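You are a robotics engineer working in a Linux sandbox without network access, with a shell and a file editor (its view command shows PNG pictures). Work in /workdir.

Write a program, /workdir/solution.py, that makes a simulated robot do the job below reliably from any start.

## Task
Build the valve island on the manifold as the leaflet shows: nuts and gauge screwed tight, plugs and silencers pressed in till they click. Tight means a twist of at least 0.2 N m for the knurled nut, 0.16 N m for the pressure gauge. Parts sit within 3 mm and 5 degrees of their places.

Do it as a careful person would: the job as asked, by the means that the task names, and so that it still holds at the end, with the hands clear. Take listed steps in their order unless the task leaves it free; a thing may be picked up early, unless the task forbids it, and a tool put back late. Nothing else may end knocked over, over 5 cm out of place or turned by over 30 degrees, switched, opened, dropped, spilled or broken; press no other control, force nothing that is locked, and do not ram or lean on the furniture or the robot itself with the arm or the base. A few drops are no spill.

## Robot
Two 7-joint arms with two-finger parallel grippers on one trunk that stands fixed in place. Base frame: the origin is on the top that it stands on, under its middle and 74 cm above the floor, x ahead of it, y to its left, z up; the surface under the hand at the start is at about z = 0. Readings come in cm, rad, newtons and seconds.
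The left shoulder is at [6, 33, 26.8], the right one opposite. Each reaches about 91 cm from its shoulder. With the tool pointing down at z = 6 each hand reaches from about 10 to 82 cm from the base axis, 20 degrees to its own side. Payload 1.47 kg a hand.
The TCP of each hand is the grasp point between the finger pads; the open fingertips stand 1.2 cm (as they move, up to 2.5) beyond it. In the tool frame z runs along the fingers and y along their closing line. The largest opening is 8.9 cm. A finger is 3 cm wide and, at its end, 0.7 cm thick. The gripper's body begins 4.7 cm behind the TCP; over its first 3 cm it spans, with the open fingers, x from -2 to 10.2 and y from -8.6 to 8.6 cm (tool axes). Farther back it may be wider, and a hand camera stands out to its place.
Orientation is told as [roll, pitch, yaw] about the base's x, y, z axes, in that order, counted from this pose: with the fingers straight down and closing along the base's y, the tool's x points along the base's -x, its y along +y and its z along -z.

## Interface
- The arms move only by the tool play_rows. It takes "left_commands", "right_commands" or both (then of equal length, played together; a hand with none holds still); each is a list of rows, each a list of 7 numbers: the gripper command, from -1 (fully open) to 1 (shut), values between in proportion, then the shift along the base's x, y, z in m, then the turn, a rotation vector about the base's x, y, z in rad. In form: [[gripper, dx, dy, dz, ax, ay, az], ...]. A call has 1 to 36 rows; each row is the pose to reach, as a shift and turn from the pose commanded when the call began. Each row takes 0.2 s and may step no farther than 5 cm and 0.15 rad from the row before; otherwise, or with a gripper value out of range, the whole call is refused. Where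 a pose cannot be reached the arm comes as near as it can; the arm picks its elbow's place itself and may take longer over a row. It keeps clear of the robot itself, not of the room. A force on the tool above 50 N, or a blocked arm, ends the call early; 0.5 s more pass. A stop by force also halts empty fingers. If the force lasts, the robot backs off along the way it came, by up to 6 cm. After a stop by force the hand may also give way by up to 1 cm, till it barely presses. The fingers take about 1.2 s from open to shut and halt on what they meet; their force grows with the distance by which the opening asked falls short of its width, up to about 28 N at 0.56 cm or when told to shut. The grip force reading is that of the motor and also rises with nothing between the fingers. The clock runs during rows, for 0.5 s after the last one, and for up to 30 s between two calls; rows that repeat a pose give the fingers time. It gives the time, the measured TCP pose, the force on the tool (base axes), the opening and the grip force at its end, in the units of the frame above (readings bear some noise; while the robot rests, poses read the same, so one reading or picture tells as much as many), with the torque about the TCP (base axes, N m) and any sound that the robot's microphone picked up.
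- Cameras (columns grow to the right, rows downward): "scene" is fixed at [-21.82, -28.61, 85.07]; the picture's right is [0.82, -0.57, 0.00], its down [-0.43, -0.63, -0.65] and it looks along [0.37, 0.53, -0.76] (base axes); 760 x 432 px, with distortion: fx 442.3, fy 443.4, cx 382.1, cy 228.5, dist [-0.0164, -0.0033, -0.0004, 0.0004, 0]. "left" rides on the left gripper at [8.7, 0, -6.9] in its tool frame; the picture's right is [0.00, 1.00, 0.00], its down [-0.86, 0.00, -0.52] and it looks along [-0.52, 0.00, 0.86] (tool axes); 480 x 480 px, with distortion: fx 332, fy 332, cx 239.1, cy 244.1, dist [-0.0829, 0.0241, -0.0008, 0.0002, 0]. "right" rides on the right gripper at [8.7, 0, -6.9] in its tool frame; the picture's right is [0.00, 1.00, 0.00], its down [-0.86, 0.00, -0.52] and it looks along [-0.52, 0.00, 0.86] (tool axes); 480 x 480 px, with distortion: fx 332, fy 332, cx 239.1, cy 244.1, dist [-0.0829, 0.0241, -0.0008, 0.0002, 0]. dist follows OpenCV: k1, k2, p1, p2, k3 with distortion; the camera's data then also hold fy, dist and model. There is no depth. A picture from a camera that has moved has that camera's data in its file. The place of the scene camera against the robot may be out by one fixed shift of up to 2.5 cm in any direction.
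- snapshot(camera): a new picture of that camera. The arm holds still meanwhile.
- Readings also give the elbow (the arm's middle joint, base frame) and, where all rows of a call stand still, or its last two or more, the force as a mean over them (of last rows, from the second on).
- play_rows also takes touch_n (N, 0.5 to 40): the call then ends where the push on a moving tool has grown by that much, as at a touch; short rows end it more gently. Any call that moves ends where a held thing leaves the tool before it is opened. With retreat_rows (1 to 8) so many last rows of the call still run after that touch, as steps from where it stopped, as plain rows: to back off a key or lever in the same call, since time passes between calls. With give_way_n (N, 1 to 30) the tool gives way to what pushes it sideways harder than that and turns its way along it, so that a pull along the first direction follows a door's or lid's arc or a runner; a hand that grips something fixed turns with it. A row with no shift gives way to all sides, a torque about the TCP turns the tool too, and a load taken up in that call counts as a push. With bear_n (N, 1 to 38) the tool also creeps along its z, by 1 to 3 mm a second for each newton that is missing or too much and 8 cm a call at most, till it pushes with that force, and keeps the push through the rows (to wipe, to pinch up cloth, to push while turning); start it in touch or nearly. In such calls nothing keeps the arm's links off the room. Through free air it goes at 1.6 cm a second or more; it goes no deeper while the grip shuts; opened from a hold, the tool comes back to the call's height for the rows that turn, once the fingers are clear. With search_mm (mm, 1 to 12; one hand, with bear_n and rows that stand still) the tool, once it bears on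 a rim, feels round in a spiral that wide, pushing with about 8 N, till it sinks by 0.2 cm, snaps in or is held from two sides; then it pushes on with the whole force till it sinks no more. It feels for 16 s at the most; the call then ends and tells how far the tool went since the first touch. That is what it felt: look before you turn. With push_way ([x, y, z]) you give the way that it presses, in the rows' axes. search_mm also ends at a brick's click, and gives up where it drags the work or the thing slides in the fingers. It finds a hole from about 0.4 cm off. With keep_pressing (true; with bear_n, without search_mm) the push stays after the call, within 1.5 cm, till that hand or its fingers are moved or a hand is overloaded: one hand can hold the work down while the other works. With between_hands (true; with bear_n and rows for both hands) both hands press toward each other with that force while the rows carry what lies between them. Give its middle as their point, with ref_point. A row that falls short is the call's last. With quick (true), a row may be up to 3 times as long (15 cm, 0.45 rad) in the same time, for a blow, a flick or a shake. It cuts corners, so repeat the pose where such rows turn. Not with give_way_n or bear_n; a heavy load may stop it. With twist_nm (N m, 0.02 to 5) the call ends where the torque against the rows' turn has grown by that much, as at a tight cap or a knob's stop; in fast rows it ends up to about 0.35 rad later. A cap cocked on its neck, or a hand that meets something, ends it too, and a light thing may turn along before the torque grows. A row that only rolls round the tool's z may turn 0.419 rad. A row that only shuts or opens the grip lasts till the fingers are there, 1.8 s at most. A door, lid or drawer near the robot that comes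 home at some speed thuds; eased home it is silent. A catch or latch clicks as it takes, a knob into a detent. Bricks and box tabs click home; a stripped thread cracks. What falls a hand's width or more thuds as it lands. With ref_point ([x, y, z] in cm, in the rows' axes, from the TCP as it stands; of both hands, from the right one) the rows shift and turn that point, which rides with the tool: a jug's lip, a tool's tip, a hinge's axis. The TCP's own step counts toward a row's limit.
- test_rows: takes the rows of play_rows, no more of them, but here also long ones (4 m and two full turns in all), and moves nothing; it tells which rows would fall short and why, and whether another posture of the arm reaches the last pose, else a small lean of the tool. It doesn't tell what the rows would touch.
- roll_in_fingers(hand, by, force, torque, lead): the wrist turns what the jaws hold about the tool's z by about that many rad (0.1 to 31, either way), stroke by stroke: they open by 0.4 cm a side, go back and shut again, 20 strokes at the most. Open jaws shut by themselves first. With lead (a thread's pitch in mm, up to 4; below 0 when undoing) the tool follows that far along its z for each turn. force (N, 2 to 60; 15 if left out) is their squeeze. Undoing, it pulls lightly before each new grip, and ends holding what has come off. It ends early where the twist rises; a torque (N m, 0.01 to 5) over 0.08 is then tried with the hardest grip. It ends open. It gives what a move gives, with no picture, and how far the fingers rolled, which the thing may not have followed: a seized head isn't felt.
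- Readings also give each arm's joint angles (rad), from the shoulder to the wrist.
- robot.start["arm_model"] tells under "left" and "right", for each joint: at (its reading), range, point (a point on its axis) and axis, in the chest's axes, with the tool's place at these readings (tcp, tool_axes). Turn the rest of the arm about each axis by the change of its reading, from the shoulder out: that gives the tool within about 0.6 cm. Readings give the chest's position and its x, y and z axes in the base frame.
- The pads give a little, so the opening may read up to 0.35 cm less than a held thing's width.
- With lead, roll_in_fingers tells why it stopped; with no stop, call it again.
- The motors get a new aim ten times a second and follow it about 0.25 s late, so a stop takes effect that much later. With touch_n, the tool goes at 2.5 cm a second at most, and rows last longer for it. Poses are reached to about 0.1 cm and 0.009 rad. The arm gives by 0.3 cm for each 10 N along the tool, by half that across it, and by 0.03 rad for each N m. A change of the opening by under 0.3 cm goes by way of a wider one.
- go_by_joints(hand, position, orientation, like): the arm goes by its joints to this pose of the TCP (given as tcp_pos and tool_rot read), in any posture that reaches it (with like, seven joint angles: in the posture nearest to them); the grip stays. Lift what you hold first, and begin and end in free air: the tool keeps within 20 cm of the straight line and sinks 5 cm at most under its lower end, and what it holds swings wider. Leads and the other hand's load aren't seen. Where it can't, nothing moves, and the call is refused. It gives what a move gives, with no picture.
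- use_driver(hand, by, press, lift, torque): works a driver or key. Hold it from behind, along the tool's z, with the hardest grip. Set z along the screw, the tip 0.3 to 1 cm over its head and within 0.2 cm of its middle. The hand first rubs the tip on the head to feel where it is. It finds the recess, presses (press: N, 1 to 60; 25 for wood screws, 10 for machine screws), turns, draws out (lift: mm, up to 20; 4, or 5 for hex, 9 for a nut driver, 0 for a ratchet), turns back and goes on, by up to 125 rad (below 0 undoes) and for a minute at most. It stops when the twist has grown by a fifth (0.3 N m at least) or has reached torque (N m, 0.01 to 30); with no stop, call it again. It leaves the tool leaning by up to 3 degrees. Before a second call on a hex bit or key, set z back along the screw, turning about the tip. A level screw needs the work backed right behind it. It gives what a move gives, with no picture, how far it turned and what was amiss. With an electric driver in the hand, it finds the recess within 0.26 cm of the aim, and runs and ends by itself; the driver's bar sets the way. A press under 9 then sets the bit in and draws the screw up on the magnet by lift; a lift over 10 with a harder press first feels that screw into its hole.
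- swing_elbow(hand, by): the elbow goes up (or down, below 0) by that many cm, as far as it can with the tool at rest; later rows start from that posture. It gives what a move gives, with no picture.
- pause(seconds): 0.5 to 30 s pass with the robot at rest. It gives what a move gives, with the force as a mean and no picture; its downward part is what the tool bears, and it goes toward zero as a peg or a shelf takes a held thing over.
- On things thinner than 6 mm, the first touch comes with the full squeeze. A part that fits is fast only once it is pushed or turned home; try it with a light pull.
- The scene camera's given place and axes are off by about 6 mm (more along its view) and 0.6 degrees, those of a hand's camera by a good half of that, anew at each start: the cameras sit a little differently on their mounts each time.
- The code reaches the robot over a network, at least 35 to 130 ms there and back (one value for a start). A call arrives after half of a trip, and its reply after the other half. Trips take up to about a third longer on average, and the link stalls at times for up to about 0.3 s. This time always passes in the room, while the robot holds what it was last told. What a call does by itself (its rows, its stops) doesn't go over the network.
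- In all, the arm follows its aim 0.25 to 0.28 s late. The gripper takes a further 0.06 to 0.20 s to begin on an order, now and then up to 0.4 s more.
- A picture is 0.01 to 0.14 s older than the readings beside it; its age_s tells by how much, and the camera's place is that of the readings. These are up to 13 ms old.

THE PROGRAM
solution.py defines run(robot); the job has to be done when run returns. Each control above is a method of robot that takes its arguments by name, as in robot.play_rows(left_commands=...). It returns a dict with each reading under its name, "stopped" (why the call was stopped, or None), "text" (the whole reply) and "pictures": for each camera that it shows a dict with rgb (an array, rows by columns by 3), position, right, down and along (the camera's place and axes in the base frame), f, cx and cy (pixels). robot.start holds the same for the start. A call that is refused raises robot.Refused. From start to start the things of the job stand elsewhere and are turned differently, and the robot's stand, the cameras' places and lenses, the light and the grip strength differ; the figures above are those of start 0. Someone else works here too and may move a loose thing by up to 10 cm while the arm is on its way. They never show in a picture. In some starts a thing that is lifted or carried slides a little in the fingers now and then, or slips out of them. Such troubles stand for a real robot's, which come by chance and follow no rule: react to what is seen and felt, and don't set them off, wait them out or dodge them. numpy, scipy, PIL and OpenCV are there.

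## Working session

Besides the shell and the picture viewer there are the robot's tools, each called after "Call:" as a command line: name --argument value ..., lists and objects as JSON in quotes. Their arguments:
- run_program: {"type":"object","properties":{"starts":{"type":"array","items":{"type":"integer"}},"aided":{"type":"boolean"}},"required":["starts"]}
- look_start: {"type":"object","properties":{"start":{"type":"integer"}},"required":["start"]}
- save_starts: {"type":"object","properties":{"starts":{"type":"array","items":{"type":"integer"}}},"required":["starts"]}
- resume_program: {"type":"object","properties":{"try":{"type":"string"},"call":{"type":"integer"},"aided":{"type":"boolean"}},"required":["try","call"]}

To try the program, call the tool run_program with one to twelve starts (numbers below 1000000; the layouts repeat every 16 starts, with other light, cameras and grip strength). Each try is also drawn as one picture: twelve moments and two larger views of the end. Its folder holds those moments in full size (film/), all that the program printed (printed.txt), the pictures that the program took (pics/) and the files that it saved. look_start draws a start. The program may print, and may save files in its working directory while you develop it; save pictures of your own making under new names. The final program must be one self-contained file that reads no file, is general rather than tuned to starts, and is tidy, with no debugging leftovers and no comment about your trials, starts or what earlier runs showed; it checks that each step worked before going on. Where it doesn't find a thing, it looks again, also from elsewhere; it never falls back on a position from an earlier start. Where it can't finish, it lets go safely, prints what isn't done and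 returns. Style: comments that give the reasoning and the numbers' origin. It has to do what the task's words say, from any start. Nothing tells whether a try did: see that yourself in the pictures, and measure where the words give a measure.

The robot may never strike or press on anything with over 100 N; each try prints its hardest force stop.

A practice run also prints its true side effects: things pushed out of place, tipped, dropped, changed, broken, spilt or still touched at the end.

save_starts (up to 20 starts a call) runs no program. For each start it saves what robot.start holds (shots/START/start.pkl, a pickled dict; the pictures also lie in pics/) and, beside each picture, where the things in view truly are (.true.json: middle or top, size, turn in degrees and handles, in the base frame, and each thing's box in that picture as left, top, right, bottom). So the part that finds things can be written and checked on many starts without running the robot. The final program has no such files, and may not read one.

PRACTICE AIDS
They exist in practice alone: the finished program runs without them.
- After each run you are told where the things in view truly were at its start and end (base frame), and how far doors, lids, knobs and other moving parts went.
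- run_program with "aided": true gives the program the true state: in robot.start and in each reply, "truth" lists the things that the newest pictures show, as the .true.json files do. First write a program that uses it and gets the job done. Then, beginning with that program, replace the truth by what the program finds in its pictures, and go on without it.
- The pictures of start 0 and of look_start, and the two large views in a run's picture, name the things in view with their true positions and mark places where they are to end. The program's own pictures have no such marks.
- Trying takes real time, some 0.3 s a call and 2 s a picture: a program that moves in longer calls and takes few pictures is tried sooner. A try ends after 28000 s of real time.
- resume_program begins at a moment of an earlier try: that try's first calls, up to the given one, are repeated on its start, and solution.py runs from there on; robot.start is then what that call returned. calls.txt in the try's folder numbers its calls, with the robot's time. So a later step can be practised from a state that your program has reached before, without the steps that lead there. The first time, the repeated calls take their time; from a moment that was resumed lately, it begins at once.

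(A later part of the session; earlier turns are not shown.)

```bash
cd /workdir/dev/src; cat 80_handling.py
```

```text
# --------------------------------------------------------------------------------------
# Taking parts and putting them in
# --------------------------------------------------------------------------------------
TIGHT = {NUT: 0.2, GAUGE: 0.16}  # N m, as the task says
CLICKS = (PLUG, SILENCER)


class Seat:
    """A part's place on the manifold.

    The part meets the rim of its hole or the top of its stud `depth` cm above that place, and is
    surely in once it has sunk by `entry` more: about half of what it sinks without force.
    """

    def __init__(self, name, kind, pose, depth, entry):
        self.name, self.kind, self.pose, self.depth, self.entry = name, kind, pose, depth, entry
        # A thread is best started with the tool upright, which can turn it at once.
        self.site = Site(same_poses(kind, pose), depth + 0.7, 4.0, lean_cost=2.0 if kind in TIGHT else 0.5)
        self.part = None  # what is in it,
        self.suspect = False  # whether working on that has gone wrong,
        self.fast = False  # whether it has been felt to be home, clicked or tight,
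        self.done = False  # and whether it has then been found in its place


def approach(hand, access):
    """Travels to where an access begins, with the fingers as it wants them."""
    hand.other.park()
    if hand.held is None:
        hand.grip(min(access.opening, hand.asked))
    if effort(hand.joints - access.joints) > 0.05:
        hand.travel(access.joints)
    if hand.held is None:
        hand.grip(access.opening)


def close_in(hand, access, pose, step, name):
    """Goes on by feel to a pose. An access that doesn't get there is shunned from then on."""
    if hand.line(pose, step=step, touch_n=6):
        hand.shunned.append(access.joints)
        raise Trouble(f"the hand was stopped on its way to the {name}")


def withdraw(hand, way):
    """Goes back out along a way, straight up at first."""
    rise = way[1][2, 3] - hand.aim[2, 3]
    if rise > 0.1:
        hand.nudge(rise * Z, step=min(0.4 * rise + 0.3, 1.5))
    if hand.line(way[-1]):
        raise Trouble("the hand stopped on its way out")


def fit_held(picture, shape, pose):
    """Fits a held part's edges with no more freedom than a grasp's and the camera's errors need.

    The camera lies between the planes of the pads, so the fingers hide nothing of the part.
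    """
    across, closing, along = picture.tool[:3, :3].T
    freedom = np.array([(*0.06 * across, 0, 0, 0), (*0.1 * closing, 0, 0, 0), (*0.05 * along, 0, 0, 0),
                        (0, 0, 0, *0.01 * closing), (0, 0, 0, *0.01 * along)])
    return fit_edges(shape, pose, [picture], freedom, reaches=(4, 2.5, 1.5, 1.5))


def squared(hold, faces):
    """A hold with the faces drawn in between the pads and squared to them."""
    _, axis, _, middle = (hold @ faces.pose)[:3].T
    return shift(-middle[1] * Y) @ turn_about(middle, np.cross(axis, Y * np.sign(axis[1]))) @ hold


def take(hand, part, plan):
    """Grips a part, sees that it is between the fingers as planned, and lifts it."""
    access, faces = plan.accesses[0], plan.faces
    try:
        close_in(hand, access, access.way[1], 0.5, part.kind.name)
        close_in(hand, access, access.way[0], 0.3, part.kind.name)
        hand.settle(access.way[0])
        hand.grip(0.0)
        if not -0.4 < hand.opening - faces.width < 0.3:
            raise Trouble(f"the fingers shut to {hand.opening:.1f} cm on the {part.kind.name}")
        hold = squared(inverse(hand.pose) @ access.place, faces)
        picture = hand.snapshot("grip")
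        if part.kind is NUT:  # only from this close are its two sides told apart for sure
            hold = max((hold, hold @ turn_about(NUT_SHAPE.middle, math.pi * Y)),
                       key=lambda hold: fit_held(picture, NUT_SHAPE, hand.pose @ hold)[1])
        pose, support = fit_held(picture, part.kind.shape, hand.pose @ hold)
        log('   gripped', part.kind.name, 'support %.2f' % support, *difference(inverse(hand.pose) @ pose, hold), log_truth(part, picture, hand.pose @ hold))  #DBG
        # The same doubt three times over comes from the light rather than from the part.
        if support < 0.38 and hand.refusals < 2:
            hand.refusals += 1
            raise Trouble(f"the {part.kind.name} is not between the fingers as it should be")
        hand.held, hand.faces, hand.hold, hand.sure, hand.refusals = part, faces, hold, True, 0
        hand.cell.room.parts.remove(part)
        part.in_the_way = False
    except Trouble:
        hand.grip(access.opening)
        part.sharpness = min(part.sharpness, SHARP / 2)
        raise
    finally:
        withdraw(hand, access.way)


def let_go(hand, opening):
    """Opens the fingers and tells the room where the part is."""
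    part, hand.held = hand.held, None
    part.pose = hand.pose @ hand.hold
    hand.cell.room.parts.append(part)
    hand.grip(opening)
    return part


def follow_slip(hand):
    """Sees whether the held part has slid or tipped between the pads, and if so notes its hold.

    One picture hardly tells a shift along the line of sight, so slips count by how likely they
    are: weight pulls a part down and tips it about the pads, but doesn't push it aside.
    """
    picture, shape = hand.snapshot("hold"), hand.held.kind.shape
    known, (_, closing, _, pads) = hand.pose @ hand.hold, hand.pose[:3].T
    slips = np.array(list(itertools.product(np.arange(-1, 7) * 0.25, *[np.arange(-3, 4) * 0.3] * 2)))
    doubts = 0.08 + np.abs(slips) @ (0.03, 0.4, 0.12) + 0.1 * (slips[:, 0] < 0)
    found, best = known, fit_held(picture, shape, known)[1]
    log('   hold', hand.held.kind.name, 'support %.2f' % best, log_truth(hand.held, picture, known))  #DBG
    for doubt, (drop, aside, tip) in sorted(zip(doubts, slips), key=lambda slip: slip[0]):
        if 0.85 - doubt < best:  # no picture bears out more of the edges than that
            break
        guess = shift(aside * np.cross(closing, Z) - drop * Z) @ turn_about(pads, tip / shape.radius * closing)
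        pose, support = fit_held(picture, shape, guess @ known)
        if support - doubt > best and support > 0.5:
            found, best = pose, support - doubt
    if found is not known:
        hand.hold = squared(inverse(hand.pose) @ fit_held(picture, shape, found)[0], hand.faces)
        log('   SLIP', 'merit %.2f' % best, *difference(hand.pose @ hand.hold, known), log_truth(hand.held, picture, hand.pose @ hand.hold))  #DBG
    return found is not known


def set_down(hand, access):
    """Sets the held part on the open table, where whatever it touches first is the table."""
    try:
        if not hand.line(access.way[1], step=0.5, touch_n=6):
            hand.line(moved(access.way[0], -0.8 * Z), step=0.12, touch_n=2.5)
        part = let_go(hand, access.opening)
        part.pose, part.sharpness = moved(part.pose, (access.place - part.pose)[2, 3] * Z), SHARP / 2
        part.moves += 1
    finally:
        withdraw(hand, access.way)


def pushers(corners):
    """Poses of the shut hand 0.7 cm behind a thing on the level z = 0 that is to go along x.
    Yields each with a cost and a group, as for grasps."""
    balls, top = hand_balls(0.0), corners[:, 2].max()
    turns = itertools.product(range(4), np.arange(-3, 4) * 0.26)
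    for group, (quarter, lean) in enumerate(turns):
        tool = turn(Z, quarter * math.pi / 2) @ turn(Y, lean) @ FINGERS_DOWN @ shift(-fingertip(0.0) * Z)
        centres = apply(tool, balls[:, :3])
        fronts, lows = centres[:, 0] + balls[:, 3], centres[:, 2] - balls[:, 3]
        for height, aside in itertools.product((0.5, 0.4 * top), (0, 0.7, -0.7)):
            lift = height - lows.min()
            back = corners[:, 0].min() - 0.7 - fronts[lows + lift < top].max()
            # A finger's broad back keeps a part straighter than its edge does.
            yield shift((back, aside, lift)) @ tool, abs(aside) + height + 2 * (1 - quarter % 2), group


def plan_shove(cell, part):
    """How to push a part toward the open with the shut fingers. That is planned like a grasp of
    nothing behind it, which has to serve before, during and after the push."""
    solids, corners = cell.room.solids([part]), apply(part.pose, part.kind.shape.corners)
    standing = [solid for solid in solids + COLUMNS if solid.high[2] > part.middle[2]]
    lengthwise = max(part.pose[:2, :3].T, key=lambda axis: round(np.linalg.norm(axis), 1))
    best, nothing = NO_PLAN, Faces((0, 0, 0), "y", 0.0, (0, 0))
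    for length, eighth in itertools.product((8, 4), range(8)):
        here = flat(*part.middle[:2], corners[:, 2].min(),
                    math.atan2(*lengthwise[::-1]) + eighth * math.pi / 4)
        ahead = here[:3, 0]
        room = clearance(corners + np.arange(length)[:, None, None] * ahead, np.zeros(len(corners)), standing)
        cost = AMPLE - room[-1] + 2 * (8 - length)
        if (cost < best.cost and room.min() > min(room[0], 0) - 0.1
                and cell.room.on_table(part.middle + length * ahead, 6)):
            tools, costs, groups = zip(*pushers(apply(inverse(here), corners)))
            grasps = Grasps(tools, [nothing] * len(tools), np.add(costs, cost), groups)
            sites = [Site(shift(way * ahead)[None] @ here, 3.5, 4.0, margins=(0.0,))
                     for way in (0, length / 2, length)]
            best = min(best, plan_grasp(cell.hands, part.kind, grasps, sites, solids),
                       key=lambda plan: plan.cost)
    return best


def shove(part, plan):
    """Pushes a part as planned, till something holds it up at the latest."""
    hand, (begin, _, end) = plan.hand, plan.accesses
    approach(hand, begin)
    way = begin.way
    try:
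        close_in(hand, begin, way[1], 0.5, part.kind.name)
        close_in(hand, begin, way[0], 0.3, part.kind.name)
        hand.line(end.way[0], step=0.5, touch_n=8)
        by = (hand.aim - way[0])[:3, 3] * (1, 1, 0)
        hand.nudge(-0.8 * unit(by))
        way = shift(by - 0.8 * unit(by)) @ way
        part.pose, part.sharpness = moved(part.pose, by - unit(by)), 0.0
    finally:
        withdraw(hand, way)


class Insertion:
    """Putting the held part into its seat, by feel."""

    def __init__(self, hand, seat, access):
        self.hand, self.seat, self.access = hand, seat, access
        self.clicked = False

    @property
    def height(self):
        """How far the part stands above its place, if it has not slid in the fingers."""
        return (self.hand.pose @ self.hand.hold)[2, 3] - self.seat.pose[2, 3]

    def listen(self):
        self.clicked |= bool(re.search(r"heard:.*(snap|click)", self.hand.cell.reply["text"]))
        log('      height', self.height, 'clicked' if self.clicked else '')  #DBG

    def sink(self, to, force, step=0.12):
        """Lowers the part to a height, or till it bears. The robot stops 0.25 s late, which at
        0.12 cm a row adds some 4 N. Returns whether it bore."""
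        stopped = self.hand.nudge((to - self.height) * Z, step=step, touch_n=force)
        self.listen()
        return bool(stopped)

    def search(self):
        """Has the robot feel round with the part, and push it in as far as it will go."""
        # A part that comes free on its stud runs down at a speed that grows with the force.
        hand, force = self.hand, 16 if self.seat.kind is PLUG else 8 if self.seat.depth > 4 else 10
        still = [(0.0, hand.aim)] * 2
        found = hand.play(still, bear_n=force, search_mm=4, push_way=[0, 0, -1])
        self.listen()
        if not found:  # the spiral has ended anywhere, and may be pushing the part aside
            hand.play(still * 3, give_way_n=2)
            hand.aim = hand.pose

    def run(self):
        hand, seat = self.hand, self.seat
        try:
            self.find_entry()
            if seat.kind in TIGHT:
                self.start_thread()
            else:
                seat.fast = self.click() if seat.kind in CLICKS else self.slide()
            seat.part = let_go(hand, self.access.opening)
            seat.part.pose, seat.part.fitted = seat.pose, True
        except Trouble:
            hand.sure = False
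            raise
        finally:
            withdraw(hand, self.access.way)

    def find_entry(self):
        """Studs and holes have 0.05 cm of play, so a part often lands on their chamfer and needs
        a search. That reaches 0.4 cm; more tries lie along the pads, where a part may slide.

        A part that hangs lower than thought meets the rim early, so the first touch counts.
        """
        hand, seat = self.hand, self.seat
        home, rim = self.access.place @ inverse(hand.hold), seat.depth
        for offset in (0, 0.4, -0.4):
            above = moved(home, offset * unit(np.cross(home[:3, 1], Z)) + (rim + 0.45) * Z)
            if not hand.line(above, step=0.5, touch_n=6):
                hand.settle(above)
                self.sink(seat.depth - seat.entry - 0.4, 4)
            rim = max(rim, self.height)
            if rim > seat.depth + 1.0:
                hand.shunned.append(self.access.joints)
                raise Trouble(f"something is in the way over the place of the {seat.name}")
            if self.height > seat.depth - seat.entry:
                self.search()
            if self.height < rim - seat.entry:
                return
            hand.nudge((rim + 0.45 - self.height) * Z)
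        raise Trouble(f"the {seat.name} finds no way in")

    def slide(self):
        """Down the stud, where a search frees a part that binds, and onto the pin that holds the
        part straight."""
        hand = self.hand
        stud = apply(self.seat.pose, self.seat.kind.shape.prisms[1].base)
        for _ in range(2):
            if self.height > 1.1 and self.sink(1.0, 8, step=0.5):
                self.search()
        for yaw in (0, 0, 0.025, -0.05, 0.075, -0.1, 0.05):  # half a degree is 0.04 cm at the pin
            if yaw:
                hand.line(shift(0.2 * Z) @ turn_about(stud, yaw * Z) @ hand.aim, step=0.2)
            bore = self.sink(-0.5, 10, step=0.15)
            if self.height < 0.15:
                return bore and self.height > -0.2
            # The stud, which guides the part by now, is to have its way with the tool.
            hand.line(moved(hand.aim, (hand.pose - hand.aim)[:3, 3] * (1, 1, 0)))
        if self.height > 0.9:
            raise Trouble(f"the {self.seat.name} sticks {self.height:.1f} cm above its place")
        return False

    def click(self):
        """Pushes the part past its catch, which takes up to 15 N; the pads slip at about 20 N."""
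        if not self.clicked or self.height > 0.13:
            self.sink(-0.6, 15)
        if abs(self.height) > 0.15:
            return False
        if not self.clicked:  # a click may go unheard: a light pull tells
            self.clicked = bool(self.hand.nudge(0.5 * Z, step=0.07, touch_n=3)) and self.height < 0.2
            self.sink(-0.3, 5)
        return self.clicked

    def start_thread(self):
        """Turns the part under a light push, as far as there is room, before it is let go."""
        hand, axis = self.hand, self.seat.pose[:3, 3]
        poses = np.array([turn_about(axis, -angle * Z) @ hand.aim for angle in np.arange(1, 13) * 0.125])
        joints, solids, count = hand.joints, hand.surroundings(), 0
        balls = hand_balls(self.access.opening)
        for pose in poses:
            (joints,), (valid,) = hand.arm.solve(pose[None], seed=joints)
            if not valid or abs(joints[6]) > 2.6 or hand.slack(joints[None], solids, balls)[0] < 0.1:
                break
            count += 1
        if count:
            hand.play([(0.0, moved(pose, -0.1 * Z)) for pose in poses[:count]], twist_nm=0.2)
            turned = turn_about(axis, difference(hand.aim, self.access.way[0])[1] * Z)
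            self.access = self.access._replace(way=turned @ self.access.way)


def plan_upright(cell, seat, point, width, opening, spans):
    """A hand, and its access with the fingers straight down to a point in a seat's frame, from
    which it can roll clockwise by one of these numbers of sixteenths of half a turn."""
    rolls = turn(Z, -np.arange(32) * math.pi / 16)
    tools = seat.pose @ shift(point) @ rolls @ FINGERS_DOWN @ shift(-fingertip(width) * Z)
    ways = Site(None, 3.5, 1.5).ways(tools)
    slack = way_slack(ways, width, opening, cell.room.solids([seat.part]), 0.05)
    best = (np.inf, None, None, 0)
    for hand, posture in itertools.product(cell.hands, POSTURES):
        costs, joints = arm_costs(hand, ways, [posture])
        costs = np.where(slack > 0.05, costs + 1.2 * np.maximum(0.5 - slack, 0), np.inf)
        for begin, span in itertools.product(range(32), spans):
            index = (begin + np.arange(span + 1)) % 32
            cost = costs[index].max() + (24 / span if span else 0)  # short strokes take longer
            if cost < best[0] and np.abs(np.diff(joints[index], axis=0)).max(initial=0) < 0.5:
                best = (cost, hand, Access(cost, seat.pose, ways[:, begin], joints[begin], opening), span)
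    if best[1] is None:
        raise Trouble(f"no hand gets at the {seat.name} from above")
    log('   upright', best[1].name, 'cost', best[0], 'span', best[3], best[2].joints)  #DBG
    return best[1:]


def press(cell, seat):
    """Presses on a seat's part with the shut fingertips, hard enough for a catch if it has one.
    Returns by how much its top then stands too high."""
    # Valves and coils are pressed over the pin that they sit on, clear of their stud.
    shape = seat.kind.shape
    point = (-1.7, 0, shape.prisms[0].length) if shape.radius > 3.5 else (0, 0, shape.corners[:, 2].max())
    hand, access, _ = plan_upright(cell, seat, point, 0.0, 0.0, [0])
    approach(hand, access)
    try:
        if not hand.line(moved(access.way[0], 1.7 * Z), step=0.5, touch_n=6):
            hand.settle(hand.aim)
            hand.line(moved(access.way[0], -1.2 * Z), step=0.15, touch_n=4 if seat.kind in TIGHT else 20)
        log('   pressed', seat.name, hand.pose[2, 3] - access.way[0][2, 3])  #DBG
        return hand.pose[2, 3] - access.way[0][2, 3]
    finally:
        withdraw(hand, access.way)


class Screwing:
    """Running a nut or the gauge down its thread, stroke by stroke, and tightening it."""

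    def __init__(self, cell, seat):
        self.seat, self.tight = seat, TIGHT[seat.kind]
        faces = FACES[seat.kind][0]
        # The pads are long enough to cover the part all the way down its thread.
        tips = (0, 0, 0.45 if seat.kind is NUT else 1.9)
        self.hand, self.access, span = plan_upright(cell, seat, tips, faces.width, faces.width + 0.9,
                                                    (16, 12, 8, 6, 4))
        self.width = faces.width
        self.stroke = 0.985 * span * math.pi / 16  # just short of half a turn at the most
        self.angle = self.turned = 0.0

    def poses(self, to, step):
        """The tool's poses from here to an angle of the stroke. Going forward it sinks a little
        faster than the thread does, so as to keep a light push on it."""
        angles = np.linspace(self.angle, to, math.ceil(abs(to - self.angle) / step) + 1)
        return [moved(self.centre, -0.03 * angle * Z, -angle * Z) for angle in (*angles[1:], to)]

    def turn(self, to, step, **options):
        """Turns the part on to an angle of the stroke. Returns whether that was cut short."""
        stopped = self.hand.play([(0.0, pose) for pose in self.poses(to, step)], **options)
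        if stopped:
            halfway = moved(self.centre, spin=-self.stroke / 2 * Z)
            to = self.stroke / 2 - difference(self.hand.aim, halfway)[1][2]
        self.angle, self.turned = to, self.turned + to - self.angle
        return bool(stopped)

    def regrip(self):
        """Opens, rolls back to the stroke's beginning and shuts."""
        hand = self.hand
        back = [(self.access.opening, pose) for pose in [hand.aim] * 2 + self.poses(0.0, 0.4)]
        if hand.play(back * bool(self.angle) + [(0.0, self.centre)] * 2):
            raise Trouble(f"the fingers met something round the {self.seat.name}")
        self.angle = 0.0
        if abs(hand.opening - self.width) > 0.4:
            raise Trouble(f"the fingers shut to {hand.opening:.1f} cm on the {self.seat.name}")

    def tighten(self):
        """Turns on in small steps and reads the twist at rest. Returns the most that it held for
        two steps; that is all the pads can give once they ride over the nut's corners, which they
        do every eighth of a turn."""
        twists, most = [], 0.0
        while most < 1.5 * self.tight and len(twists) < 22:
            if self.angle > self.stroke - 0.05:
                self.regrip()
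            self.turn(self.angle + 0.05, 0.06)
            twists.append(self.hand.reading("torque")[2])
            most = max(most, np.mean(twists[-2:]) if len(twists) > 1 else 0)
        log('   twists', np.array(twists), 'most', most, 'turned', self.turned)  #DBG
        return most

    def run(self):
        """Returns True once the part is tight, or False if the arm has to come anew first."""
        hand, access = self.hand, self.access
        approach(hand, access)
        self.seat.suspect = True
        try:
            close_in(hand, access, access.way[0], 0.5, self.seat.name)
            hand.settle(access.way[0])
            self.centre = hand.aim
            # The threads take 41 and 25 rad. The gauge's wide drum doesn't slip in the pads, so
            # it is turned slowly enough for a stop to come in time.
            while self.turned < 60:
                self.regrip()
                if self.turned and abs(hand.joints[2] - access.joints[2]) > 0.6:
                    return False  # the robot has let the elbow wander
                if self.turn(self.stroke, 0.4 if self.seat.kind is NUT else 0.22, twist_nm=0.13):
                    if self.tighten() > 1.1 * self.tight:
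                        return True
            raise Trouble(f"the {self.seat.name} turns without getting tight")
        finally:
            hand.grip(access.opening)
            way = access.way.copy()
            way[:, :3, :3] = hand.aim[:3, :3]
            withdraw(hand, way)
```

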